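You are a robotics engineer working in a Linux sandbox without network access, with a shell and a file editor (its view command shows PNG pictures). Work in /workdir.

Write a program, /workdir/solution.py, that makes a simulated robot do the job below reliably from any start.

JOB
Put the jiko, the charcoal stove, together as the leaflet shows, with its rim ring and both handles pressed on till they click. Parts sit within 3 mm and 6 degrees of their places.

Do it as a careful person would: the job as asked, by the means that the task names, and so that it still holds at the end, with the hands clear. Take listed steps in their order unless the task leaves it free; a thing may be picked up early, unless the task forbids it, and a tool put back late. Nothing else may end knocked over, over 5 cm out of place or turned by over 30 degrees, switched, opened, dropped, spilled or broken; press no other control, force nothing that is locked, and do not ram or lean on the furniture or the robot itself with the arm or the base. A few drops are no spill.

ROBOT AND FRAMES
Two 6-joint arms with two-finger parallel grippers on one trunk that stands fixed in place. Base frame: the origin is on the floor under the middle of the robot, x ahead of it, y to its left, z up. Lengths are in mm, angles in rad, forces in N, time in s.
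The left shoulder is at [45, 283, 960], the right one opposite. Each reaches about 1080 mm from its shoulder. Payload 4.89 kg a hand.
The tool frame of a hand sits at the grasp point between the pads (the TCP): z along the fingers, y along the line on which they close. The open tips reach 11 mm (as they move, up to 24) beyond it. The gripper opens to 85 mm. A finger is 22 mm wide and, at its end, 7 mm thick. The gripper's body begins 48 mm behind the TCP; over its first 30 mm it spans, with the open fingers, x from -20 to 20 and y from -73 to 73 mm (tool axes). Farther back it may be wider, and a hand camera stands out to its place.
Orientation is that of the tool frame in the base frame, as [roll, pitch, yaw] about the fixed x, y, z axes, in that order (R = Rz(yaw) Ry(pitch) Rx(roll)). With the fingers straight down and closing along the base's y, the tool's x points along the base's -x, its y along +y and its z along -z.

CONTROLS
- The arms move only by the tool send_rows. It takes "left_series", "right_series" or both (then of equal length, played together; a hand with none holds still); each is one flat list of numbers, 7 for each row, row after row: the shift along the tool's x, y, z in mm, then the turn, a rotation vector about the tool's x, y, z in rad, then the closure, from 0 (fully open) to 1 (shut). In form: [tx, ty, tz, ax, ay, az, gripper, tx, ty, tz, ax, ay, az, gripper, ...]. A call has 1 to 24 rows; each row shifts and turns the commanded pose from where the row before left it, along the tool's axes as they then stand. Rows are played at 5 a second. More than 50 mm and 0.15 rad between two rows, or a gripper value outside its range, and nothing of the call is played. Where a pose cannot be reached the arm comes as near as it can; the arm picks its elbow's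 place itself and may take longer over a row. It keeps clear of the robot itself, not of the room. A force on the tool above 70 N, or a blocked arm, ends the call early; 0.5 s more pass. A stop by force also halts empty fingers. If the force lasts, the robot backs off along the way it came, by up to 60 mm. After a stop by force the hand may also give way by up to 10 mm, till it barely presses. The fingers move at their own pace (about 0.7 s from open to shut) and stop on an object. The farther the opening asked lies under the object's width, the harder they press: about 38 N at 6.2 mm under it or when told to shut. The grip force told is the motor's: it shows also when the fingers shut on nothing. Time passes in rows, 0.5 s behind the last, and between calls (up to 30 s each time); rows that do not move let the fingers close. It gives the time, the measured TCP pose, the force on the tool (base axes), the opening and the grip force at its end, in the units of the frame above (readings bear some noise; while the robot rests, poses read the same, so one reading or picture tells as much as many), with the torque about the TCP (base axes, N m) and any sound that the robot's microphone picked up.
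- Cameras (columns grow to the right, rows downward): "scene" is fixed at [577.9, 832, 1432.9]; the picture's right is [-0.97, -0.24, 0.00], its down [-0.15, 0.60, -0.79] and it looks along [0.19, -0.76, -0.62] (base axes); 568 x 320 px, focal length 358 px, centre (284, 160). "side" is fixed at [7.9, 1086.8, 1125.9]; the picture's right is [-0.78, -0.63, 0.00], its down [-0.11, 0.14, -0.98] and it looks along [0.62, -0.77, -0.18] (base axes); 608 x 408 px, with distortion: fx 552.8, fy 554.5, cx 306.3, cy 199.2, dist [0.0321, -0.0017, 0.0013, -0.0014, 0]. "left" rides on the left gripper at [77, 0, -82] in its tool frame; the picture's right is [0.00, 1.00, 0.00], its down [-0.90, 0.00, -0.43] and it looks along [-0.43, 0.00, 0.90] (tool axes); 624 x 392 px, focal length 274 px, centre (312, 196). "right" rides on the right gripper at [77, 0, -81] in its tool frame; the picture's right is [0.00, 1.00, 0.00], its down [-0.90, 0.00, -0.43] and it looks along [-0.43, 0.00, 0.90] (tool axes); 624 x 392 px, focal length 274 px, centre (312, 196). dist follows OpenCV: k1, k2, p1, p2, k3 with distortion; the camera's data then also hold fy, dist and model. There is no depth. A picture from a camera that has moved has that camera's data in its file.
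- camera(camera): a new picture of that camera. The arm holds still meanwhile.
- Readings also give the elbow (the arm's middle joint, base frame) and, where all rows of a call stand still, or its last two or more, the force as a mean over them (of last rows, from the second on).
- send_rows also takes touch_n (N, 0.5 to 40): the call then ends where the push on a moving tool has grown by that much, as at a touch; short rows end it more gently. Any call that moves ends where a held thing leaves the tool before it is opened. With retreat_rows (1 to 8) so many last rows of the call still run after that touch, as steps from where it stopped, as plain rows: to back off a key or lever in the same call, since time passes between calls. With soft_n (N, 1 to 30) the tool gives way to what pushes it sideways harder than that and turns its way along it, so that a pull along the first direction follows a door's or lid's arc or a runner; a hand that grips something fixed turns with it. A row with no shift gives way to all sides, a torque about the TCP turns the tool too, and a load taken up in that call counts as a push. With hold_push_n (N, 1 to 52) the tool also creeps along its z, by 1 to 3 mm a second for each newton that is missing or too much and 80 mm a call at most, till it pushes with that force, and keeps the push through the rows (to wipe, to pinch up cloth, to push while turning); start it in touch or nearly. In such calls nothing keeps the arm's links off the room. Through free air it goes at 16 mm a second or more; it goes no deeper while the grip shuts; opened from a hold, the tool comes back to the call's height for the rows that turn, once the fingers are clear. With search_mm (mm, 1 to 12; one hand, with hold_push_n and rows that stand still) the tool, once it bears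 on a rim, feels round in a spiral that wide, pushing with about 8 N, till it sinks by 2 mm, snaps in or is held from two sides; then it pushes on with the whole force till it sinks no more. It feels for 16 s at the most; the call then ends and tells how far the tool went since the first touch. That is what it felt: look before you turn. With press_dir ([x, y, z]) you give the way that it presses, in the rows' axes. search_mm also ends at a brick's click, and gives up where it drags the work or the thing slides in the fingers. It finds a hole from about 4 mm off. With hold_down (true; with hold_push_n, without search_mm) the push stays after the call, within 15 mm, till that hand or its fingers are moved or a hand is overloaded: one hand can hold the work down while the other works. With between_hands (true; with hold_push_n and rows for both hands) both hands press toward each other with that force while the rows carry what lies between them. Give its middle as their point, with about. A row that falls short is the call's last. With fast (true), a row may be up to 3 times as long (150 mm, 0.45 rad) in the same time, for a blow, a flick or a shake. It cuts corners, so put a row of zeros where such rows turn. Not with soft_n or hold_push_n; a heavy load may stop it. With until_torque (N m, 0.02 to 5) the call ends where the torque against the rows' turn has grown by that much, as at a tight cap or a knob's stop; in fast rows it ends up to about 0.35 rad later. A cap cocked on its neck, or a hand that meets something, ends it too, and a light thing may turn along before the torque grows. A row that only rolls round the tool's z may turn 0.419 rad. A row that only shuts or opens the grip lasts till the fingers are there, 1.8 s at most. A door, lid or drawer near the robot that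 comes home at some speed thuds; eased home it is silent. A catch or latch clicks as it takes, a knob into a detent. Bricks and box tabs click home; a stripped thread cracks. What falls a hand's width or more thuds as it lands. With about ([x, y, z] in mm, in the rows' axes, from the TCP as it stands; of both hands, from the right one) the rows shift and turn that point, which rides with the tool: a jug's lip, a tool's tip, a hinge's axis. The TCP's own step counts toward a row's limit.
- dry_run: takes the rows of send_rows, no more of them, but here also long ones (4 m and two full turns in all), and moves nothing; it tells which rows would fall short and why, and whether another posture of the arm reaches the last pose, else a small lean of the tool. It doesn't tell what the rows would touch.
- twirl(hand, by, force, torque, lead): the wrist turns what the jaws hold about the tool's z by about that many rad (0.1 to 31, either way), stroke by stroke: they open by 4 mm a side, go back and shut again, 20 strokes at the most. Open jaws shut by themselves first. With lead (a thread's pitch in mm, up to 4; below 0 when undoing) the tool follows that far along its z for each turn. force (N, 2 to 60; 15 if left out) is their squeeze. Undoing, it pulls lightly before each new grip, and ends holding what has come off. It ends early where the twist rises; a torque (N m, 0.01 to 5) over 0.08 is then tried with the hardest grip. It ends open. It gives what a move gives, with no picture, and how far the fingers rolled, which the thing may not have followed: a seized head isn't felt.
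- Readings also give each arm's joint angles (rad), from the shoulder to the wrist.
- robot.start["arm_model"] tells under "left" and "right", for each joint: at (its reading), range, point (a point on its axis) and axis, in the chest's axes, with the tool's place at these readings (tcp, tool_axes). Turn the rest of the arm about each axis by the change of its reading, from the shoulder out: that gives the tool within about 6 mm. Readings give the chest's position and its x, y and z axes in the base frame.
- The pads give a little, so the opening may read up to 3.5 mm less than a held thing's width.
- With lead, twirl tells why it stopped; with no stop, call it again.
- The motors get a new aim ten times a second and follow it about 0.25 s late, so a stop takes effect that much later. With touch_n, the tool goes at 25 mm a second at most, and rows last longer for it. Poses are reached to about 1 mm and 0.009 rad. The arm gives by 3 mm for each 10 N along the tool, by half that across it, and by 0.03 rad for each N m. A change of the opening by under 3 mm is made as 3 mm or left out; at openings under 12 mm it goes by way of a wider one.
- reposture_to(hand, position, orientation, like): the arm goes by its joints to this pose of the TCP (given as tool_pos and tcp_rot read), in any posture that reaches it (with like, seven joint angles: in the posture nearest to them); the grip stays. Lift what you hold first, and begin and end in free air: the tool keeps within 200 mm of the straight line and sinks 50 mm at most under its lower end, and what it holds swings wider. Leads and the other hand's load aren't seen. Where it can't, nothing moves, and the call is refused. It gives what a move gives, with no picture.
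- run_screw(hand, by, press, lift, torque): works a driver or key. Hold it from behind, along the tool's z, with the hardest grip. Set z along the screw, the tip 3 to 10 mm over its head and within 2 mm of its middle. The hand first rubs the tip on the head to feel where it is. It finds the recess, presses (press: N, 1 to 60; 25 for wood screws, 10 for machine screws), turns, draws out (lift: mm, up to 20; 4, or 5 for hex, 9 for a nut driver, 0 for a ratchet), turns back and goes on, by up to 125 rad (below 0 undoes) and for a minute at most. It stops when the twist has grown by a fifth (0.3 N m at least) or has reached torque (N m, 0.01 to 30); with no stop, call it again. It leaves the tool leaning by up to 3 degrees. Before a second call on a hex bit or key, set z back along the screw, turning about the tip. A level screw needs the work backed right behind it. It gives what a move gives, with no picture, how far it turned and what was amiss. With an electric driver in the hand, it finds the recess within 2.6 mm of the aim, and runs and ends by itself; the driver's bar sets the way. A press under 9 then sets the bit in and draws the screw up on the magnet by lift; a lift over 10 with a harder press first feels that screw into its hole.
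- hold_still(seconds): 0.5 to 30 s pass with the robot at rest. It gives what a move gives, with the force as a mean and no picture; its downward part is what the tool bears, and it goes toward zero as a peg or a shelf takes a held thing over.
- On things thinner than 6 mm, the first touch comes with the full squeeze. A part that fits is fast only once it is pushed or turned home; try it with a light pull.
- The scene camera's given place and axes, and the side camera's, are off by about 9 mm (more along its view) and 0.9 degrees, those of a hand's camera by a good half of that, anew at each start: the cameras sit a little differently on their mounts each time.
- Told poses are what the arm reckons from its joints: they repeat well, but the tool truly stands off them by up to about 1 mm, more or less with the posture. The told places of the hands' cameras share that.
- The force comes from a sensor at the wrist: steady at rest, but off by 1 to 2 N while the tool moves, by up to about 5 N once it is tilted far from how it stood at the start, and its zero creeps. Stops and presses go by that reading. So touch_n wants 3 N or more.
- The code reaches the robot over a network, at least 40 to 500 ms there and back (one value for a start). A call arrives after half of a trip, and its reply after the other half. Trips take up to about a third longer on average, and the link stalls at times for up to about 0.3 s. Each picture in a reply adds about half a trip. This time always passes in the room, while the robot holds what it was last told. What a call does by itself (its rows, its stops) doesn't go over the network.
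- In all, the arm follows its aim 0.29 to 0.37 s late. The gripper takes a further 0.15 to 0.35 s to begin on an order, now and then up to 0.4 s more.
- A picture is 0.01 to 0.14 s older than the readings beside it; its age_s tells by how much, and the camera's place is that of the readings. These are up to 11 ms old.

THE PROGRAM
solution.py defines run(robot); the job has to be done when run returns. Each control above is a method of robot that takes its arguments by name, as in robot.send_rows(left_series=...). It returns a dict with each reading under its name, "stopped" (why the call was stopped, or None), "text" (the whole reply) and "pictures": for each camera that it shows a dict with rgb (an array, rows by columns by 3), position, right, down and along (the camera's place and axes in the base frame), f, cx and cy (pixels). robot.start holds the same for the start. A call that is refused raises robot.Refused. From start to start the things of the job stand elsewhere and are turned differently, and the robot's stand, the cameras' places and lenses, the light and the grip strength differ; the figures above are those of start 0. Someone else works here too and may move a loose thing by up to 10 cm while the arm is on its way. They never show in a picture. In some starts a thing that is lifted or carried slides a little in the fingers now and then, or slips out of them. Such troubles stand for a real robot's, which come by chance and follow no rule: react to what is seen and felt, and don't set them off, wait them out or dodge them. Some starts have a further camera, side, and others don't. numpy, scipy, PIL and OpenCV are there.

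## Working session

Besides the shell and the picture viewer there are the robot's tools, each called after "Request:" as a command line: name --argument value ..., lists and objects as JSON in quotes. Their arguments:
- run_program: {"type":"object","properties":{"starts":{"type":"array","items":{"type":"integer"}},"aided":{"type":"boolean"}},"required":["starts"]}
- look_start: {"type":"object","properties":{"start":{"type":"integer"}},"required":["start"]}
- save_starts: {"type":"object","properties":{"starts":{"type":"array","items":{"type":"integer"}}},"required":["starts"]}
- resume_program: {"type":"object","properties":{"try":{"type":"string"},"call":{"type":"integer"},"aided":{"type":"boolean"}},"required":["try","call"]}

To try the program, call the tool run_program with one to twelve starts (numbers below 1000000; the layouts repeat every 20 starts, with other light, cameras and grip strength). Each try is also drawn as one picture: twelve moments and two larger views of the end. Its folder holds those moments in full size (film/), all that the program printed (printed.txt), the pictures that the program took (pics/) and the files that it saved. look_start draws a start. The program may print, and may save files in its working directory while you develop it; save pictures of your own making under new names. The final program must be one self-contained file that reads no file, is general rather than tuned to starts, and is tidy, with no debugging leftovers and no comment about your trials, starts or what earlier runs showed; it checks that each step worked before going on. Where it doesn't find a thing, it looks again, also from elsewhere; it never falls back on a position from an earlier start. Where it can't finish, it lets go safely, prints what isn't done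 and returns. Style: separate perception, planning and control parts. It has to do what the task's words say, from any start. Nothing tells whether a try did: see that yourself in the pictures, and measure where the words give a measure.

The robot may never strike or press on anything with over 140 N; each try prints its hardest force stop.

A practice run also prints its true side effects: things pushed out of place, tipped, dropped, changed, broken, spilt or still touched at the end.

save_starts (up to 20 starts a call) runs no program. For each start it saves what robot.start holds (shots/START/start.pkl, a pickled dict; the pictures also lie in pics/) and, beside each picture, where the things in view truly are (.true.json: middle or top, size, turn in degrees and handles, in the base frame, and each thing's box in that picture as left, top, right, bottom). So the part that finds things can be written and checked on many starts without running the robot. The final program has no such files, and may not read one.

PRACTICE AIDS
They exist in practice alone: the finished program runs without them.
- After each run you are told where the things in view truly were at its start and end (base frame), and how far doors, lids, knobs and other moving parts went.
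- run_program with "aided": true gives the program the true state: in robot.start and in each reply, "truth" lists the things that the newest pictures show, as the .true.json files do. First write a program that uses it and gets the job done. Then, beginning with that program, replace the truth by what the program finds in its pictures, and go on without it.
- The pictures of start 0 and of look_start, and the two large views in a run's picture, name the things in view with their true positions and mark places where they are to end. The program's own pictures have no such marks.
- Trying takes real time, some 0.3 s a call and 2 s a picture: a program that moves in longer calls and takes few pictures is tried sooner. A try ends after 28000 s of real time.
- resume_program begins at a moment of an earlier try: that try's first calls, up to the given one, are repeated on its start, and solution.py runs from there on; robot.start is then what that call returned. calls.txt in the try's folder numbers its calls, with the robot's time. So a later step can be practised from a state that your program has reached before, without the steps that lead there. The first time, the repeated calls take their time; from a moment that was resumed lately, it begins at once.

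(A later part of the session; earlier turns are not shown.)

Request:
run_program --starts '[1,13]' --aided true

```text
start 1: the program ran to its end; ended at 870 s after 428 calls; force stops 0; side effects: none; picture: runs/014_start1/film.png
truly, at the start (base frame, mm): jiko body middle [776.0, 44.0, 799.0], turned -97.0 degrees; ash pan middle [850.0, -442.0, 766.0], turned -160.0 degrees; clay liner middle [817.0, -228.0, 786.0], turned -85.0 degrees; iron grate middle [665.0, -211.0, 764.0], turned -85.0 degrees; pot rest middle [651.0, 431.0, 781.0], turned -83.0 degrees; pot rest middle [661.0, 344.0, 781.0], turned -83.0 degrees; pot rest middle [671.0, 258.0, 781.0], turned -83.0 degrees; rim ring middle [789.0, 420.0, 763.0], turned 0.0 degrees; wooden handle middle [629.0, -308.0, 756.0], turned 110.0 degrees; wooden handle middle [719.0, -381.0, 756.0], turned -70.0 degrees; liner board middle [771.0, -278.0, 756.0], turned -85.0 degrees; rim board middle [780.0, 362.0, 756.0], turned -83.0 degrees
truly, at the end (base frame, mm): jiko body middle [776.0, 44.0, 799.0], turned -97.0 degrees; ash pan middle [717.0, 50.0, 765.0], turned -97.0 degrees; clay liner middle [769.0, 45.0, 837.0], turned -56.0 degrees; iron grate middle [769.0, 45.0, 827.0], turned -74.0 degrees; pot rest middle [719.0, -24.0, 861.0], turned -128.0 degrees; pot rest middle [735.0, 123.0, 861.0], turned 112.0 degrees; pot rest middle [854.0, 36.0, 861.0], turned -8.0 degrees; rim ring middle [769.0, 45.0, 864.0], turned -42.0 degrees; wooden handle middle [754.0, -82.0, 844.0], turned -97.0 degrees; wooden handle middle [784.0, 172.0, 844.0], turned 83.0 degrees; rim board middle [780.0, 362.0, 756.0], turned -83.0 degrees
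0.7] lean 72 slack 0.42
[392   795s cpu  51]     see handle     43/0.89 moved 4.7mm 0.2d err [ 2.  -1.8 -0.7] yaw -0 tilt 42/42
[392   795s cpu  51]     fine handle    moved 3.3mm 0.4d err [ 0.7 -0.6  0.1] yaw -0 tilt 42/42 
[397   804s cpu  51]     widths [19.8] [array([0.4, 0.3, 0.4])]
[397   804s cpu  51]   let_go r [ 687.8 -174.3  895.3] F[ 0.9  0.7 -0.5] w80.2
[400   811s cpu  51]   insert l [784.9 180.7 879.6] lean 30 slack 0.63
[400   811s cpu  51]   aim 
[406   826s cpu  52]     see body       147/0.83 moved 0.6mm 0.0d err [ 0.2 -0.2  0.3] yaw 0 tilt 0/0
[406   826s cpu  52]     see handle     58/0.84 moved 1.4mm 0.9d err [ 1.2 -0.2 -0.9] yaw -0 tilt 1/0
[406   826s cpu  52]     fine handle    moved 0.6mm 0.9d err [ 0.6 -0.2 -0.6] yaw -1 tilt 1/0 
[406   826s cpu  52]     fine body      moved 0.4mm 0.1d err [-0.1  0.1  0.3] yaw 0 tilt 0/0 
[411   836s cpu  52]     see body       166/0.88 moved 0.4mm 0.0d err [-0.  -0.3  0.3] yaw 0 tilt 0/0
[411   836s cpu  53]     see handle     75/0.77 moved 0.7mm 0.9d err [ 0.9  0.4 -0.5] yaw -0 tilt 1/1
[411   836s cpu  53]     fine handle    moved 1.9mm 0.8d err [-0.1  0.   1. ] yaw -0 tilt 1/1 
[411   836s cpu  53]     fine body      moved 0.8mm 0.0d err [-0.1  0.4  0.3] yaw 0 tilt 0/0 
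[414   840s cpu  53]     aimed [784.4 180.9 904.8] remaining 26.2
[415   842s cpu  53]        stopped in row 8 (left hand): TOUCH | heard None l [784.6 180.2 891.9] F[ 0.7 -1.2 -1.6] w19.8
[415   842s cpu  53]   push 8.0 remaining 13.4
[416   848s cpu  53]        stopped in row 2 (left hand): it sank and bears again, or is held from two sides; the commanded pose is now the measured one | heard None l [781.5 180.7 881.5] F[ 2.  -0.6  0.5] w19.8
[416   848s cpu  53]     pushed: remaining 3.0 [781.5 180.7 881.5] [ 2.  -0.6  0.5]
[416   848s cpu  53]   press 
[420   853s cpu  53]        None | heard snap l [781.9 181.2 879.9] F[-0.5 -1.3 16.8] w19.8
[421   854s cpu  53]     clicked True
[421   854s cpu  53]   let_go l [781.9 181.  879.9] F[ 2.4  2.2 -1.9] w19.8 remaining 1.4
[424   862s cpu  53]   check 
[426   862s cpu  53]     see body       71/0.86 moved 0.5mm 0.0d err [ 0.  -0.1  0.3] yaw 0 tilt 0/0
[426   862s cpu  53]     see handle     82/0.89 moved 1.8mm 1.2d err [ 0.4  0.1 -1.8] yaw 0 tilt 1/0
[426   862s cpu  53]     fine handle    moved 0.6mm 0.3d err [ 0.7 -0.3 -1.5] yaw 0 tilt 1/0 SEAT 1.7mm 1.4d
[426   862s cpu  53]     fine body      moved 0.2mm 0.0d err [0.2 0.1 0.3] yaw 0 tilt 0/0 
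[428   870s cpu  53] END rss 186

start 13: the program ran to its end; ended at 132 s after 69 calls; force stops 0; side effects: none; picture: runs/014_start13/film.png
truly, at the start (base frame, mm): jiko body middle [863.0, -25.0, 799.0], turned -99.0 degrees; ash pan middle [719.0, -530.0, 759.0], turned 93.0 degrees; clay liner middle [830.0, -285.0, 786.0], turned -90.0 degrees; iron grate middle [638.0, -144.0, 760.0], turned -125.0 degrees; pot rest middle [658.0, 378.0, 781.0], turned -90.0 degrees; pot rest middle [658.0, 291.0, 781.0], turned -90.0 degrees; pot rest middle [659.0, 204.0, 781.0], turned -90.0 degrees; rim ring middle [829.0, 375.0, 763.0], turned -59.0 degrees; wooden handle middle [675.0, -360.0, 782.0], turned -90.0 degrees; wooden handle middle [728.0, -425.0, 774.0], turned 84.0 degrees; rim board middle [778.0, 295.0, 756.0], turned -90.0 degrees; liner board middle [780.0, -330.0, 756.0], turned -90.0 degrees
truly, at the end (base frame, mm): jiko body middle [939.0, -44.0, 799.0], turned -101.0 degrees; ash pan middle [719.0, -530.0, 759.0], turned 93.0 degrees; clay liner middle [830.0, -285.0, 786.0], turned -90.0 degrees; iron grate middle [638.0, -144.0, 760.0], turned -125.0 degrees; pot rest middle [658.0, 378.0, 781.0], turned -90.0 degrees; pot rest middle [658.0, 291.0, 781.0], turned -90.0 degrees; pot rest middle [659.0, 204.0, 781.0], turned -90.0 degrees; rim ring middle [829.0, 375.0, 763.0], turned -59.0 degrees; wooden handle middle [675.0, -360.0, 782.0], turned -90.0 degrees; wooden handle middle [728.0, -425.0, 774.0], turned 84.0 degrees; liner board middle [780.0, -330.0, 756.0], turned -90.0 degrees; rim board middle [778.0, 295.0, 756.0], turned -90.0 degrees
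 slack 0.60 | w3 pt[ 86.2  15.2 107.8] r [ 857.5 -116.1  859.9] lean 21 slack 0.65
[ 47    98s cpu  15]     see body       -611/0.02 -489/0.06 moved 0.0mm 0.0d err [-75.5  19.1  -0.3] yaw 2 tilt 0/0
[ 47    98s cpu  15]   SETBACK the body has been moved
[ 47    98s cpu  15]   stand_body ========
[ 47    98s cpu  15]   close_in body w3 pt[-86.2 -15.2 107.8] l [855.8  68.7 859.9] lean 21 slack 0.60 | w3 pt[ 86.2  15.2 107.8] r [ 857.5 -116.1  859.9] lean 21 slack 0.65
[ 51   102s cpu  15]     see body       -632/0.02 -478/0.07 moved 0.0mm 0.0d err [-75.5  19.1  -0.3] yaw 2 tilt 0/0
[ 51   102s cpu  15]   SETBACK the body has been moved
[ 51   102s cpu  15]   stand_body ========
[ 51   102s cpu  15]   close_in body w3 pt[-86.2 -15.2 107.8] l [855.8  68.7 859.9] lean 21 slack 0.60 | w3 pt[ 86.2  15.2 107.8] r [ 857.5 -116.1  859.9] lean 21 slack 0.65
[ 55   107s cpu  15]     see body       -623/0.02 -496/0.06 moved 0.0mm 0.0d err [-75.5  19.1  -0.3] yaw 2 tilt 0/0
[ 55   107s cpu  15]   SETBACK the body has been moved
[ 55   107s cpu  15]   stand_body ========
[ 55   107s cpu  15]   close_in body w3 pt[-86.2 -15.2 107.8] l [855.8  68.7 859.9] lean 21 slack 0.60 | w3 pt[ 86.2  15.2 107.8] r [ 857.5 -116.1  859.9] lean 21 slack 0.65
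[ 59   112s cpu  15]     see body       -621/0.02 -433/0.06 moved 0.0mm 0.0d err [-75.5  19.1  -0.3] yaw 2 tilt 0/0
[ 59   112s cpu  15]   SETBACK the body has been moved
[ 59   112s cpu  15]   stand_body ========
[ 59   112s cpu  15]   close_in body w3 pt[-86.2 -15.2 107.8] l [855.8  68.7 859.9] lean 21 slack 0.60 | w3 pt[ 86.2  15.2 107.8] r [ 857.5 -116.1  859.9] lean 21 slack 0.65
[ 63   117s cpu  16]     see body       -622/0.02 -398/0.06 moved 0.0mm 0.0d err [-75.5  19.1  -0.3] yaw 2 tilt 0/0
[ 63   117s cpu  16]   SETBACK the body has been moved
[ 63   117s cpu  16]   stand_body ========
[ 63   117s cpu  16]   close_in body w3 pt[-86.2 -15.2 107.8] l [855.8  68.7 859.9] lean 21 slack 0.60 | w3 pt[ 86.2  15.2 107.8] r [ 857.5 -116.1  859.9] lean 21 slack 0.65
[ 67   122s cpu  16]     see body       -612/0.02 -393/0.07 moved 0.0mm 0.0d err [-75.5  19.1  -0.3] yaw 2 tilt 0/0
[ 67   122s cpu  16]   SETBACK the body has been moved
Not done: standing the body within reach, fitting the ash pan, fitting the clay liner, fitting the grate, fitting the rim ring, fitting the pot rest, fitting the pot rest, fitting the pot rest, fitting the handle, fitting the handle. Last setback: the body has been moved.
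[ 69   132s cpu  16] END rss 184
```

```bash
cd /workdir; ls; wc -l src/*.py dev/*.py; mkdir -p bak/src_c; cp src/*.py bak/src_c/; cat runs/014_start1/printed.txt | head -250
```

```text
__pycache__
bak
dev
leaf0_big.png
leaf1_big.png
m.png
m1.png
m2.png
mk.sh
ov.py
ov0.png
ov1.png
pics
runs
shots
solution.py
src
start0
t1.png
t2.png
t3.png
t4.png
t5.png
t6.png
    27 src/00_header.py
   335 src/10_geometry.py
   145 src/20_robot_model.py
   206 src/30_parts.py
   401 src/40_perception.py
   146 src/45_world.py
   433 src/50_planning.py
   105 src/60_control.py
   360 src/70_job.py
     5 dev/a1.py
    13 dev/a2.py
     7 dev/a3.py
     7 dev/a4.py
     7 dev/a5.py
    16 dev/a6.py
    29 dev/ba.py
    74 dev/base.py
    22 dev/colfit.py
    51 dev/collect.py
     6 dev/data.py
    14 dev/e1.py
    37 dev/e2.py
    41 dev/e3.py
    25 dev/e4.py
    51 dev/e5.py
    16 dev/e6.py
    25 dev/e7.py
     9 dev/ed.py
    20 dev/fake0.py
     7 dev/flt.py
    15 dev/g1.py
    23 dev/g2.py
     8 dev/g3.py
    15 dev/g4.py
    20 dev/g5.py
    21 dev/g6.py
    93 dev/geofit.py
    40 dev/gf.py
     5 dev/gf_pan.py
     5 dev/head.py
    82 dev/kin.py
    46 dev/label.py
    12 dev/lay.py
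    39 dev/lib.py
    19 dev/mont.py
    31 dev/rp.py
     6 dev/t1.py
    25 dev/t2.py
    16 dev/t3.py
    11 dev/t4.py
    14 dev/t5.py
    21 dev/t6.py
    11 dev/t7.py
     9 dev/t8.py
    16 dev/t9.py
    41 dev/ts.py
    24 dev/ts2.py
    18 dev/ts3.py
   111 dev/wrap.py
    46 dev/x1.py
  3483 total
[  2     0s cpu   0]   read_scene 
[  2     0s cpu   0]   survey 
[ 26    43s cpu   3]     found body       1871/0.86 err [-0.7  1.2  1. ] yaw 0 tilt 0/0
[ 26    43s cpu   4]     found clay liner 1017/0.89 err [ 0.  -1.5 -0.2] yaw 0 tilt 0/0
[ 26    43s cpu   4]     found grate      277/0.91 err [-0.6 -0.9 -6.3] yaw 0 tilt 0/0
[ 26    43s cpu   5]     found rim ring   675/0.91 err [-0.2  0.5  0.7] yaw 0 tilt 0/0
[ 26    43s cpu   7]     found liner board 773/0.85 err [-0.1 -0.4  1.2] yaw -0 tilt 0/0
[ 26    43s cpu   7]     found rim board  826/0.93 err [-0.   0.6  0.5] yaw -0 tilt 0/0
[ 26    43s cpu   9]     found ash pan    346/0.83 err [-0.6  1.1 -0.4] yaw -0 tilt 4/5
[ 26    43s cpu  13]     found pot rest   116/0.74 err [ 0.1  0.5 -1.4] yaw -0 tilt 1/1
[ 26    43s cpu  13]     found pot rest   110/0.82 err [-0.2  0.1 -1.4] yaw -0 tilt 1/1
[ 26    43s cpu  13]     found pot rest   94/0.66 err [-0.5  0.3 -1.1] yaw -1 tilt 2/1
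[ 26    43s cpu  15]     found handle     151/0.91 err [ 0.1  0.2 -0.3] yaw -0 tilt 82/81
[ 26    43s cpu  15]     found handle     140/0.90 err [-0.8  0.3  0. ] yaw -6 tilt 81/81
[ 26    43s cpu  15]   stand_body ========
[ 26    43s cpu  15]   fill ======== ash pan 0
[ 30    64s cpu  17]     see ash pan    -15/0.42 moved 0.0mm 0.0d err [-0.6  1.1 -0.4] yaw -0 tilt 4/5
[ 36    75s cpu  18]     found ash pan    208/0.79 err [-0.4  1.2 -0. ] yaw -0 tilt 1/0
[ 36    75s cpu  18]   SETBACK the ash pan was not where it was last seen
[ 36    75s cpu  18]   fill ======== ash pan 0
[ 40    82s cpu  19]     see ash pan    221/0.74 moved 0.6mm 0.4d err [-0.4  1.5  0.5] yaw -0 tilt 0/0
[ 40    82s cpu  19]   close_in ash pan w14 pt[  0. -18.  19.] r [ 789.  -430.7  775.6] lean 0 slack 0.85
[ 44    96s cpu  19]     see ash pan    176/0.96 moved 0.4mm 0.4d err [-0.3  1.3  0.2] yaw -0 tilt 0/0
[ 44    96s cpu  19]     fine ash pan   moved 0.4mm 0.1d err [-0.3  1.3  0.3] yaw -0 tilt 0/0 
[ 49   105s cpu  19]     widths [14.1] [array([ 0.5, -0.2,  0.4])]
[ 51   108s cpu  19]     see ash pan    100/0.95 moved 0.4mm 0.3d err [-0.2 -0.   1.1] yaw -0 tilt 1/0
[ 51   108s cpu  19]   insert r [646.7  59.  782. ] lean 0 slack 0.43
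[ 51   108s cpu  19]   aim 
[ 57   124s cpu  19]     see body       132/0.82 moved 0.3mm 0.0d err [-0.1  0.2  0.3] yaw 0 tilt 0/0
[ 57   124s cpu  20]     see ash pan    172/0.82 moved 0.5mm 0.5d err [-0.9  0.1  0.3] yaw 0 tilt 0/1
[ 57   124s cpu  20]     fine ash pan   moved 0.2mm 0.1d err [-0.8  0.   0.4] yaw 0 tilt 0/1 
[ 57   124s cpu  20]     fine body      moved 0.3mm 0.0d err [0.2 0.3 0.3] yaw 0 tilt 0/0 
[ 64   137s cpu  20]     see body       382/0.89 moved 0.2mm 0.1d err [0.  0.2 0.3] yaw 0 tilt 0/0
[ 64   137s cpu  20]     see ash pan    265/0.71 275/0.76 moved 0.7mm 0.8d err [-0.3  0.4  0. ] yaw 0 tilt 1/1
[ 64   137s cpu  20]     fine ash pan   moved 0.6mm 0.0d err [-0.4 -0.1 -0.1] yaw 0 tilt 1/1 
[ 64   137s cpu  20]     fine body      moved 1.6mm 0.0d err [-0.8 -1.2  0.3] yaw 0 tilt 0/0 
[ 67   141s cpu  20]     aimed [506.   74.8 782.5] remaining 141.4
[ 68   143s cpu  20]        stopped in row 6 (right hand): TOUCH | heard None r [515.1  73.6 782.1] F[ 0.   0.3 -1. ] w14.1
[ 68   143s cpu  20]   push 8.0 remaining 132.2
[ 69   156s cpu  20]     pushed: remaining 51.9 [594.8  64.2 782.7] [-0.4  0.2 -1. ]
[ 70   159s cpu  20]        stopped in row 15 (right hand): TOUCH | heard None r [646.9  58.1 782.2] F[-0.7  0.8 -0.2] w14.1
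[ 70   159s cpu  20]   push 4.0 remaining -0.5
[ 71   161s cpu  20]     pushed: remaining -0.5 [646.9  58.1 782.4] [-7.8 -0.2  1.6]
[ 72   162s cpu  20]        stopped in row 4 (right hand): TOUCH | heard None r [646.9  58.4 781.7] F[-0.8  0.5 -0.2] w14.1
[ 72   162s cpu  20]   let_go r [646.9  58.4 781.7] F[-0.8  0.5 -0.2] w14.1 remaining -0.5
[ 75   170s cpu  20]   check 
[ 77   170s cpu  21]     see body       349/0.93 moved 1.2mm 0.0d err [-0.  -0.2  0.3] yaw 0 tilt 0/0
[ 77   170s cpu  21]     see ash pan    41/0.90 moved 0.6mm 0.3d err [-1.5  0.8 -2. ] yaw 0 tilt 0/0
[ 77   170s cpu  21]     fine ash pan   moved 0.8mm 0.3d err [-1.5  0.5 -1.3] yaw 1 tilt 0/0 SEAT 1.3mm 0.5d
[ 77   170s cpu  21]     fine body      moved 0.3mm 0.1d err [0.  0.1 0.3] yaw 0 tilt 0/0 
[ 77   170s cpu  21]   fill ======== clay liner 1
[ 81   177s cpu  21]     see clay liner 501/0.90 moved 0.4mm 0.4d err [ 0.4 -0.8  0.5] yaw 0 tilt 0/0
[ 81   177s cpu  23]   close_in clay liner w14 pt[-77.2   0.   61.6] r [ 737.7 -221.4  819.7] lean 17 slack 0.78
[ 83   182s cpu  23]     see clay liner 232/0.80 moved 0.3mm 0.2d err [ 0.4 -1.1  0.7] yaw 0 tilt 0/0
[ 83   182s cpu  23]     fine clay liner moved 0.4mm 0.1d err [ 0.4 -1.1  0.7] yaw 0 tilt 0/0 
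[ 88   191s cpu  23]     widths [15.6] [array([ 0. ,  1.3, -0.1])]
[ 90   194s cpu  23]     see clay liner 238/0.79 moved 1.7mm 0.5d err [-1.4 -0.4 -0.5] yaw 0 tilt 0/0
[ 90   194s cpu  23]   insert r [695.   12.4 870.3] lean 17 slack 0.78
[ 90   194s cpu  23]   aim 
[ 95   207s cpu  24]     see body       400/0.81 moved 0.3mm 0.0d err [ 0.3 -0.   0.3] yaw 0 tilt 0/0
[ 95   207s cpu  24]     see clay liner 275/0.77 moved 1.2mm 0.4d err [-0.6 -0.  -0.1] yaw 0 tilt 0/0
[ 95   207s cpu  24]     fine clay liner moved 1.3mm 0.3d err [ 0.7 -0.4  0.2] yaw 0 tilt 0/0 
[ 95   207s cpu  24]     fine body      moved 0.4mm 0.0d err [ 0.2 -0.4  0.3] yaw 0 tilt 0/0 
[102   218s cpu  24]     see body       477/0.88 moved 0.5mm 0.1d err [0.2 0.1 0.3] yaw 0 tilt 0/0
[102   218s cpu  25]     see clay liner 787/0.85 moved 0.8mm 0.3d err [-0.6  0.5  0.6] yaw 0 tilt 0/0
[102   218s cpu  25]     fine clay liner moved 0.4mm 0.1d err [-0.4  0.1  0.7] yaw 0 tilt 0/0 
[102   218s cpu  25]     fine body      moved 0.3mm 0.0d err [-0.2  0.   0.3] yaw 0 tilt 0/0 
[103   220s cpu  25]     aimed [693.4  11.2 913.6] remaining 43.8
[104   223s cpu  25]        stopped in row 14 (right hand): TOUCH | heard None r [693.8  10.5 884.2] F[-0.1  1.2 -5.4] w15.6
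[104   223s cpu  25]   let_go r [693.8  10.5 884.2] F[-0.1  1.2 -5.4] w15.6 remaining 14.4
[107   230s cpu  25]   check 
[109   230s cpu  25]     see body       306/0.75 moved 0.2mm 0.0d err [ 0.  -0.   0.3] yaw 0 tilt 0/0
[109   230s cpu  25]     see clay liner 563/0.88 moved 0.6mm 0.3d err [ 0.1 -0.5  0.9] yaw 0 tilt 0/0
[109   230s cpu  25]     fine clay liner moved 0.4mm 0.1d err [-0.2 -0.2  0.9] yaw 0 tilt 0/0 SEAT 0.6mm 0.3d
[109   230s cpu  25]     fine body      moved 0.2mm 0.0d err [-0.2  0.1  0.3] yaw 0 tilt 0/0 
[109   230s cpu  25]   fill ======== grate 2
[113   237s cpu  25]     see grate      202/0.98 moved 1.2mm 0.5d err [ 1.5 -0.6 -1.9] yaw 0 tilt 1/0
[113   237s cpu  25]   close_in grate w14 pt[ 0.  0. 19.] r [ 666.7 -211.5  782.6] lean 1 slack 0.78
[115   240s cpu  26]     see grate      97/0.96 moved 1.2mm 0.6d err [ 0.4 -0.3 -2. ] yaw 0 tilt 1/0
[115   240s cpu  26]     fine grate     moved 1.3mm 0.1d err [ 0.3 -0.1 -2. ] yaw 0 tilt 1/0 
[118   248s cpu  26]     widths [16.0] [array([ 0.2,  0.1, -0.4])]
[120   250s cpu  26]     see grate      66/0.95 moved 0.9mm 0.8d err [ 0.3  0.9 -0.5] yaw 0 tilt 0/0
[120   250s cpu  26]   insert r [769.2  44.7 846.4] lean 1 slack 0.50
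[120   250s cpu  26]   aim 
[125   263s cpu  26]     see body       274/0.91 moved 0.4mm 0.1d err [ 0.1 -0.1  0.3] yaw 0 tilt 0/0
[125   263s cpu  26]     see grate      102/0.85 moved 1.5mm 0.7d err [ 0.7 -0.1  0.1] yaw 0 tilt 1/0
[125   263s cpu  27]     fine grate     moved 0.8mm 0.3d err [0.3 0.6 0.2] yaw 0 tilt 1/0 
[125   263s cpu  27]     fine body      moved 0.5mm 0.0d err [ 0.2 -0.6  0.3] yaw 0 tilt 0/0 
[133   273s cpu  27]     see body       359/0.89 moved 0.5mm 0.1d err [ 0.1 -0.1  0.3] yaw 0 tilt 0/0
[133   273s cpu  27]     see grate      102/0.84 moved 1.2mm 0.4d err [ 1.  -0.5 -0.4] yaw 0 tilt 0/0
[133   273s cpu  28]     fine grate     moved 1.2mm 0.2d err [0.1 0.1 0.1] yaw 0 tilt 0/0 
[133   273s cpu  28]     fine body      moved 0.3mm 0.0d err [ 0.2 -0.5  0.3] yaw 0 tilt 0/0 
[136   277s cpu  28]     aimed [769.6  44.2 874.4] remaining 29.4
[137   281s cpu  28]        stopped in row 14 (right hand): TOUCH | heard None r [769.4  44.9 845.8] F[-0.2  0.1 -2.3] w16.0
[137   281s cpu  28]   let_go r [769.4  44.9 845.8] F[-0.2  0.1 -2.3] w16.0 remaining 0.8
[140   288s cpu  28]   check 
[142   288s cpu  28]     see body       242/0.88 moved 0.5mm 0.1d err [ 0.  -0.   0.3] yaw 0 tilt 0/0
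[142   288s cpu  28]     see grate      99/0.87 moved 1.4mm 0.9d err [-0.4  0.9 -0.9] yaw 0 tilt 1/0
[142   288s cpu  28]     fine grate     moved 1.6mm 1.3d err [-1.3  2.2 -0.8] yaw 0 tilt 2/0 SEAT 2.6mm 2.2d
[142   288s cpu  28]     fine body      moved 0.3mm 0.0d err [-0.1  0.3  0.3] yaw 0 tilt 0/0 
[142   288s cpu  28]   find_body 
[150   306s cpu  31]     see body       995/0.88 moved 0.1mm 0.0d err [-0.2  0.3  0.3] yaw 0 tilt 0/0
[158   328s cpu  32]     see body       557/0.95 moved 0.2mm 0.0d err [-0.   0.2  0.3] yaw 0 tilt 0/0
[158   328s cpu  32]     see grate      160/0.85 moved 4.3mm 2.3d err [ 1.3 -0.6 -2.8] yaw 0 tilt 0/0
[158   328s cpu  32]     fine grate     moved 2.4mm 1.8d err [ 1.5 -0.3 -0.4] yaw 0 tilt 2/0 SEAT 1.5mm 1.9d
[158   328s cpu  32]     fine body      moved 0.2mm 0.0d err [-0.1  0.4  0.3] yaw 0 tilt 0/0 
[158   328s cpu  32]   fill ======== rim ring 3
[162   336s cpu  33]     see rim ring   419/0.88 moved 0.5mm 3.2d err [ 0.1 -0.   0.9] yaw 0 tilt 0/0
[162   336s cpu  36]   close_in rim ring w24 pt[-80.3 -29.2  24. ] l [705.5 401.9 791.8] lean 0 slack 0.79
[165   345s cpu  36]     see rim ring   251/0.90 moved 0.1mm 2.3d err [0.1 0.1 0.8] yaw 0 tilt 0/0
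[165   345s cpu  36]     fine rim ring  moved 0.1mm 1.2d err [0.1 0.1 0.8] yaw 0 tilt 0/0 
[168   351s cpu  36]        stopped in row 7 (left hand): TOUCH | heard None l [704.7 404.1 792.3] F[ 0.3 -0.3  0.6] w40.3
[169   353s cpu  36]     widths [23.9] [array([-0.4,  0.5, -1.4])]
[171   356s cpu  36]     see rim ring   104/0.95 moved 1.8mm 0.5d err [-0.1 -0.4  0.8] yaw 0 tilt 0/0
[171   356s cpu  36]   insert l [696.5  90.5 893.5] lean 0 slack 0.91
[171   356s cpu  36]   aim 
[176   369s cpu  36]     see body       122/0.91 moved 0.4mm 0.0d err [0.  0.  0.3] yaw 0 tilt 0/0
[176   369s cpu  36]     see rim ring   198/0.80 moved 0.5mm 0.3d err [ 0.1 -0.3  0.3] yaw 0 tilt 1/1
[176   369s cpu  36]     fine rim ring  moved 0.3mm 0.1d err [ 0.1 -0.2  0.5] yaw 0 tilt 1/1 
[176   369s cpu  36]     fine body      moved 0.1mm 0.1d err [0.1 0.  0.3] yaw 0 tilt 0/0 
[183   378s cpu  37]     see body       84/0.87 moved 0.4mm 0.0d err [-0.  -0.3  0.3] yaw 0 tilt 0/0
[183   378s cpu  37]     see rim ring   411/0.91 moved 0.5mm 0.2d err [-0.3 -0.3  0.5] yaw 0 tilt 1/1
[183   378s cpu  37]     fine rim ring  moved 0.5mm 0.1d err [-0.3  0.2  0.6] yaw 0 tilt 1/1 
[183   378s cpu  37]     fine body      moved 1.0mm 0.1d err [-0.2  0.6  0.3] yaw 0 tilt 0/0 
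[187   384s cpu  37]     aimed [696.2  91.3 905.4] remaining 12.0
[188   386s cpu  37]        stopped in row 7 (left hand): TOUCH | heard None l [696.2  90.8 895.2] F[ 0.4 -1.   0.1] w23.6
[188   386s cpu  37]   let_go l [696.2  90.8 895.2] F[ 0.4 -1.   0.1] w23.6 remaining 2.0
[191   393s cpu  37]   check 
[193   393s cpu  37]     see body       73/0.92 moved 0.8mm 0.3d err [-0.2 -0.2  0.3] yaw 0 tilt 0/0
[193   393s cpu  37]     see rim ring   389/0.88 moved 1.7mm 0.9d err [-0.2 -0.6  1. ] yaw 0 tilt 0/0
[193   393s cpu  37]     fine rim ring  moved 0.5mm 1.0d err [-0.2 -0.1  1.2] yaw 0 tilt 0/0 SEAT 1.9mm 0.1d
[193   393s cpu  37]     fine body      moved 0.1mm 0.0d err [-0.1 -0.2  0.3] yaw 0 tilt 0/0 
[193   393s cpu  37]   press_home 
[200   412s cpu  38]        stopped in row 9 (left hand): TOUCH | heard None l [732.7 122.2 903.4] F[ 0.4 -0.3  1.3] w0.0
[204   420s cpu  38]        stopped in row 9 (right hand): TOUCH | heard None r [804.6 -32.4 902.9] F[0.4 0.6 1.3] w0.0
[204   420s cpu  38]   press 
[207   424s cpu  38]        None | heard snap l [732.4 122.3 902.2] F[-1.1  0.  11.7] w0.0 r [804.5 -32.5 901.8] F[-1.2 -0.6 10.7] w0.0
[208   425s cpu  39]     clicked True
[209   428s cpu  39]   check 
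[211   428s cpu  39]     see body       208/0.96 moved 0.3mm 0.1d err [-0.1  0.1  0.3] yaw 0 tilt 0/0
[211   428s cpu  39]     see rim ring   271/0.91 moved 1.0mm 0.5d err [ 0.1 -0.1  1.3] yaw 0 tilt 0/0
[211   428s cpu  39]     fine rim ring  moved 0.8mm 0.2d err [-0.1  0.6  1. ] yaw 0 tilt 0/0 SEAT 0.8mm 0.2d
[211   428s cpu  39]     fine body      moved 0.3mm 0.0d err [-0.1  0.4  0.3] yaw 0 tilt 0/0 
[211   428s cpu  39]   fill ======== pot rest 4
[215   437s cpu  39]     see pot rest   109/0.88 moved 0.6mm 2.2d err [ 0.3  0.  -0.5] yaw 0 tilt 3/3
[215   437s cpu  39]   close_in pot rest w8 pt[-1.  0. 56.] l [673.7 239.4 819. ] lean 18 slack 0.70
[218   442s cpu  39]     see pot rest   41/0.93 moved 0.8mm 0.5d err [ 0.3 -0.5 -1.2] yaw -0 tilt 3/3
[218   442s cpu  39]     fine pot rest  moved 1.2mm 0.7d err [ 0.7 -0.8 -1.2] yaw -0 tilt 3/3 
[224   453s cpu  39]     widths [8.0] [array([ 0.4, -0.3, -0. ])]
[226   456s cpu  40]     see pot rest   26/0.88 moved 1.1mm 0.5d err [ 0.4 -1.7 -1.6] yaw -0 tilt 4/3
[226   456s cpu  40]   insert l [873.6  33.  898.3] lean 15 slack 0.51
[226   456s cpu  40]   aim 
[232   472s cpu  40]     see body       44/0.81 moved 0.5mm 0.3d err [-0.3  0.8  0.3] yaw -0 tilt 0/0
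[232   472s cpu  40]     see pot rest   64/0.86 moved 1.3mm 1.2d err [ 1.   0.6 -1.4] yaw 0 tilt 1/1
[232   472s cpu  40]     fine pot rest  moved 0.5mm 0.9d err [ 0.8  0.8 -1.1] yaw 0 tilt 2/1 
[232   472s cpu  40]     fine body      moved 0.7mm 0.2d err [-0.1  0.2  0.3] yaw -0 tilt 0/0 
[240   483s cpu  40]     see body       100/0.90 moved 0.5mm 0.4d err [-0.4  0.5  0.3] yaw 0 tilt 0/0
[240   483s cpu  41]     see pot rest   111/0.84 moved 0.7mm 0.6d err [ 0.4  1.8 -0.4] yaw 0 tilt 0/2
[240   483s cpu  41]     fine pot rest  moved 0.5mm 0.1d err [ 0.6  1.4 -0.2] yaw 0 tilt 0/2 
[240   483s cpu  41]     fine body      moved 1.1mm 0.1d err [-0.  -0.5  0.3] yaw 0 tilt 0/0 
[243   488s cpu  41]     aimed [874.5  30.6 922.4] remaining 24.6
[244   489s cpu  41]        stopped in row 5 (left hand): TOUCH | heard None l [874.5  30.7 917.3] F[-0.4 -0.3  0.8] w8.0
[244   489s cpu  41]   push 8.0 remaining 19.5
[245   495s cpu  41]        stopped in row 2 (left hand): it sank and bears again, or is held from two sides; the commanded pose is now the measured one | heard None l [875.3  33.5 897.8] F[-0.1 -0.4  1.1] w8.0
[245   495s cpu  41]     pushed: remaining -0.0 [875.3  33.5 897.8] [-0.1 -0.4  1.1]
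[245   495s cpu  41]   let_go l [875.3  33.5 897.8] F[-0.1 -0.4  1.1] w8.0 remaining -0.0
[248   503s cpu  41]   check 
[250   503s cpu  41]     see body       59/0.93 moved 0.4mm 0.2d err [-0.5 -0.4  0.3] yaw 0 tilt 0/0
[250   503s cpu  41]     see pot rest   80/0.79 moved 0.8mm 1.7d err [-0.6 -1.  -1.5] yaw -0 tilt 2/1
[250   503s cpu  41]     fine pot rest  moved 1.6mm 0.2d err [ 0.7 -1.7 -1.1] yaw -0 tilt 2/1 SEAT 1.0mm 1.6d
[250   503s cpu  41]     fine body      moved 0.9mm 0.1d err [ 0.2 -1.   0.3] yaw 0 tilt 0/0 
[250   503s cpu  41]   fill ======== pot rest 5
[254   512s cpu  41]     see pot rest   119/0.96 moved 1.4mm 2.5d err [ 0.7 -0.1 -0.5] yaw -0 tilt 3/3
[254   512s cpu  41]   close_in pot rest w8 pt[-1.  0. 56.] l [663.5 321.7 819.5] lean 3 slack 0.67
[256   515s cpu  41]     see pot rest   74/0.92 moved 1.7mm 1.0d err [ 0.4  1.2 -1.4] yaw -0 tilt 2/3
[256   515s cpu  41]     fine pot rest  moved 0.8mm 1.0d err [ 0.5  0.5 -1. ] yaw -0 tilt 3/3 
[262   526s cpu  42]     widths [8.0] [array([-0.3,  0.3, -0.3])]
[264   528s cpu  42]     see pot rest   31/0.93 moved 0.7mm 0.4d err [ 0.4  1.7 -1.3] yaw -1 tilt 3/3
[264   528s cpu  42]   insert l [725.5 145.4 899.1] lean 0 slack 0.99
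[264   528s cpu  42]   aim 
[269   541s cpu  42]     see body       164/0.81 moved 0.7mm 0.0d err [ 0.1 -0.3  0.3] yaw 0 tilt 0/0
[269   541s cpu  42]     see pot rest   71/0.97 moved 2.3mm 3.8d err [ 0.6 -1.3 -1.4] yaw 0 tilt 4/4
[269   541s cpu  42]     fine pot rest  moved 0.9mm 0.4d err [ 0.2 -0.9 -0.6] yaw 0 tilt 4/4 
[269   541s cpu  42]     fine body      moved 0.1mm 0.0d err [ 0.1 -0.2  0.3] yaw 0 tilt 0/0 
[277   554s cpu  43]     see body       156/0.80 moved 0.2mm 0.1d err [-0.  -0.1  0.3] yaw 0 tilt 0/0
[277   554s cpu  43]     see pot rest   75/0.80 moved 0.7mm 0.6d err [-0.1  0.2 -0.4] yaw -0 tilt 0/0
[277   554s cpu  43]     fine pot rest  moved 0.2mm 0.3d err [-0.3  0.2 -0.2] yaw -0 tilt 0/0 
[277   554s cpu  43]     fine body      moved 0.4mm 0.1d err [-0.3  0.1  0.3] yaw 0 tilt 0/0 
[281   559s cpu  43]     aimed [723.8 146.8 923.1] remaining 24.6
[282   562s cpu  43]        stopped in row 12 (left hand): TOUCH | heard None l [724.3 146.8 898.8] F[ 0.2 -0.5  0.1] w8.0
[282   562s cpu  43]   let_go l [724.3 146.8 898.8] F[ 0.2 -0.5  0.1] w8.0 remaining 0.3
[285   569s cpu  43]   check 
[287   569s cpu  43]     see body       84/0.93 moved 0.3mm 0.1d err [-0.   0.1  0.3] yaw 0 tilt 0/0
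[287   569s cpu  43]     see pot rest   58/0.83 moved 0.4mm 2.3d err [ 0.6  0.  -1.2] yaw -0 tilt 2/0
[287   569s cpu  43]     fine pot rest  moved 0.7mm 0.3d err [ 1.2  0.  -1.1] yaw -0 tilt 2/0 SEAT 0.6mm 2.4d
[287   569s cpu  43]     fine body      moved 0.3mm 0.0d err [ 0.2 -0.1  0.3] yaw 0 tilt 0/0 
[287   569s cpu  43]   fill ======== pot rest 6
[291   578s cpu  44]     see pot rest   93/0.81 moved 0.6mm 4.9d err [-0.7 -0.  -0.5] yaw -1 tilt 5/4
[291   578s cpu  44]   close_in pot rest w8 pt[-1.  0. 56.] l [656.4 408.7 819.8] lean 5 slack 0.70
[294   586s cpu  44]     see pot rest   48/0.91 moved 2.3mm 1.3d err [-0.7  1.6 -2.1] yaw -0 tilt 4/4
[294   586s cpu  44]     fine pot rest  moved 0.8mm 0.7d err [-0.5  0.6 -1. ] yaw -0 tilt 5/4 
[297   593s cpu  44]     widths [8.0] [array([-0.4, -0.3,  0.5])]
[299   596s cpu  44]     see pot rest   30/0.90 moved 1.1mm 1.1d err [-0.2  1.7 -0.8] yaw -0 tilt 4/4
[299   596s cpu  44]   insert l [703.7 -43.6 898.7] lean 1 slack 0.75
[299   596s cpu  44]   aim 
[304   611s cpu  45]     see body       190/0.91 moved 0.5mm 0.0d err [-0.2 -0.1  0.3] yaw 0 tilt 0/0
[304   611s cpu  45]     see pot rest   82/0.96 moved 0.9mm 0.7d err [ 1.2  1.  -0.1] yaw 0 tilt 0/0
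[304   611s cpu  45]     fine pot rest  moved 1.2mm 0.1d err [0.4 0.2 0.2] yaw 0 tilt 0/0 
[304   611s cpu  45]     fine body      moved 0.5mm 0.0d err [0.1 0.2 0.3] yaw 0 tilt 0/0 
[311   619s cpu  45]     see body       296/0.92 moved 0.5mm 0.1d err [-0.2 -0.2  0.3] yaw 0 tilt 0/0
[311   619s cpu  46]     see pot rest   93/0.90 moved 0.4mm 0.9d err [ 0.3  0.2 -0.4] yaw 0 tilt 0/0
[311   619s cpu  46]     fine pot rest  moved 0.6mm 0.2d err [-0.1 -0.2 -0.2] yaw 0 tilt 0/0 
[311   619s cpu  46]     fine body      moved 0.3mm 0.0d err [ 0.1 -0.1  0.3] yaw 0 tilt 0/0 
[314   623s cpu  46]     aimed [703.6 -42.6 922.3] remaining 24.5
[315   625s cpu  46]        stopped in row 6 (left hand): TOUCH | heard None l [703.9 -42.7 914.9] F[ 0.1 -0.3 -1.7] w8.0
[315   625s cpu  46]   push 8.0 remaining 17.1
[316   644s cpu  46]     pushed: remaining 0.0 [706.4 -43.4 897.8] [-13.9   0.9   7.1]
[316   644s cpu  46]   let_go l [706.4 -43.4 897.8] F[-13.9   0.9   7.1] w8.0 remaining 0.0
[319   652s cpu  46]   check 
[321   652s cpu  46]     see body       180/0.94 moved 0.1mm 0.0d err [ 0.  -0.1  0.3] yaw 0 tilt 0/0
[321   652s cpu  46]     see pot rest   86/0.87 moved 0.7mm 1.7d err [-0.1  0.4 -0.5] yaw -0 tilt 2/2
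[321   652s cpu  46]     fine pot rest  moved 1.0mm 0.8d err [0.5 0.4 0.3] yaw -0 tilt 2/2 SEAT 1.5mm 2.1d
[321   652s cpu  46]     fine body      moved 0.4mm 0.0d err [0.3 0.2 0.3] yaw 0 tilt 0/0 
[321   652s cpu  46]   fill ======== handle 7
[325   660s cpu  47]     see handle     133/0.85 moved 2.8mm 1.6d err [-0.3  0.  -2.7] yaw 2 tilt 82/81
[325   660s cpu  47]   close_in handle w79 pt[0. 0. 0.] r [ 621.2 -287.3  766.7] lean 7 slack 0.56
[329   670s cpu  47]     see handle     53/0.82 moved 1.7mm 0.9d err [-0.3  0.3 -1.1] yaw 1 tilt 81/81
[329   670s cpu  47]     fine handle    moved 1.2mm 0.5d err [-0.1 -0.2 -1.6] yaw 2 tilt 81/81 
[334   679s cpu  47]     widths [80.2] [array([-0.4, -0.5, -0.4])]
[336   682s cpu  47]     see handle     79/0.96 moved 2.0mm 0.8d err [ 0.6 -2.1 -1.2] yaw -1 tilt 82/81
[336   682s cpu  47]   hand_over 
[338   686s cpu  48]   close_in handle w20 pt[0. 0. 0.] l [ 669.8 -156.5  890.6] lean 65 slack 0.55
[342   696s cpu  48]     see handle     43/0.81 moved 1.9mm 0.8d err [ 1.  -1.4 -1.2] yaw 1 tilt 51/50
[342   696s cpu  48]     fine handle    moved 2.2mm 0.5d err [ 0.6 -1.2 -0.9] yaw 0 tilt 51/50 
[345   703s cpu  48]     widths [19.8] [array([-0.3,  0.4, -0.5])]
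[345   703s cpu  48]   let_go r [ 679.3 -173.5  894.9] F[ 0.1  1.3 -1.9] w80.2
[348   710s cpu  48]   insert l [749.7 -86.  880.7] lean 21 slack 0.59
[348   710s cpu  48]   aim 
[354   726s cpu  48]     see body       197/0.95 moved 0.4mm 0.1d err [-0.1 -0.   0.3] yaw 0 tilt 0/0
[354   726s cpu  48]     see handle     61/0.79 moved 1.0mm 1.1d err [ 0.4 -0.3 -0.7] yaw 0 tilt 1/0
[354   726s cpu  49]     fine handle    moved 0.2mm 0.3d err [ 0.4 -0.3 -0.5] yaw 0 tilt 1/0 
[354   726s cpu  49]     fine body      moved 0.4mm 0.1d err [0.2 0.3 0.3] yaw 0 tilt 0/0 
[362   735s cpu  49]     see body       339/0.93 moved 0.5mm 0.1d err [-0.  -0.2  0.3] yaw 0 tilt 0/0
[362   735s cpu  49]     see handle     124/0.86 moved 0.2mm 1.1d err [ 0.5 -0.5 -0.4] yaw 0 tilt 1/1
[362   735s cpu  49]     fine handle    moved 0.3mm 0.4d err [ 0.4 -0.7 -0.1] yaw 1 tilt 1/1 
[362   735s cpu  49]     fine body      moved 0.5mm 0.1d err [0.2 0.2 0.3] yaw 0 tilt 0/0 
[364   738s cpu  49]     aimed [749.6 -85.4 905.6] remaining 26.0
[365   742s cpu  49]        stopped in row 13 (left hand): TOUCH | heard None l [750.  -85.7 881. ] F[-0.3 -0.5  0.4] w19.8
[365   742s cpu  49]   press 
[369   747s cpu  49]        None | heard snap l [750.4 -85.9 879.6] F[-2.   1.9 14.8] w19.8
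```

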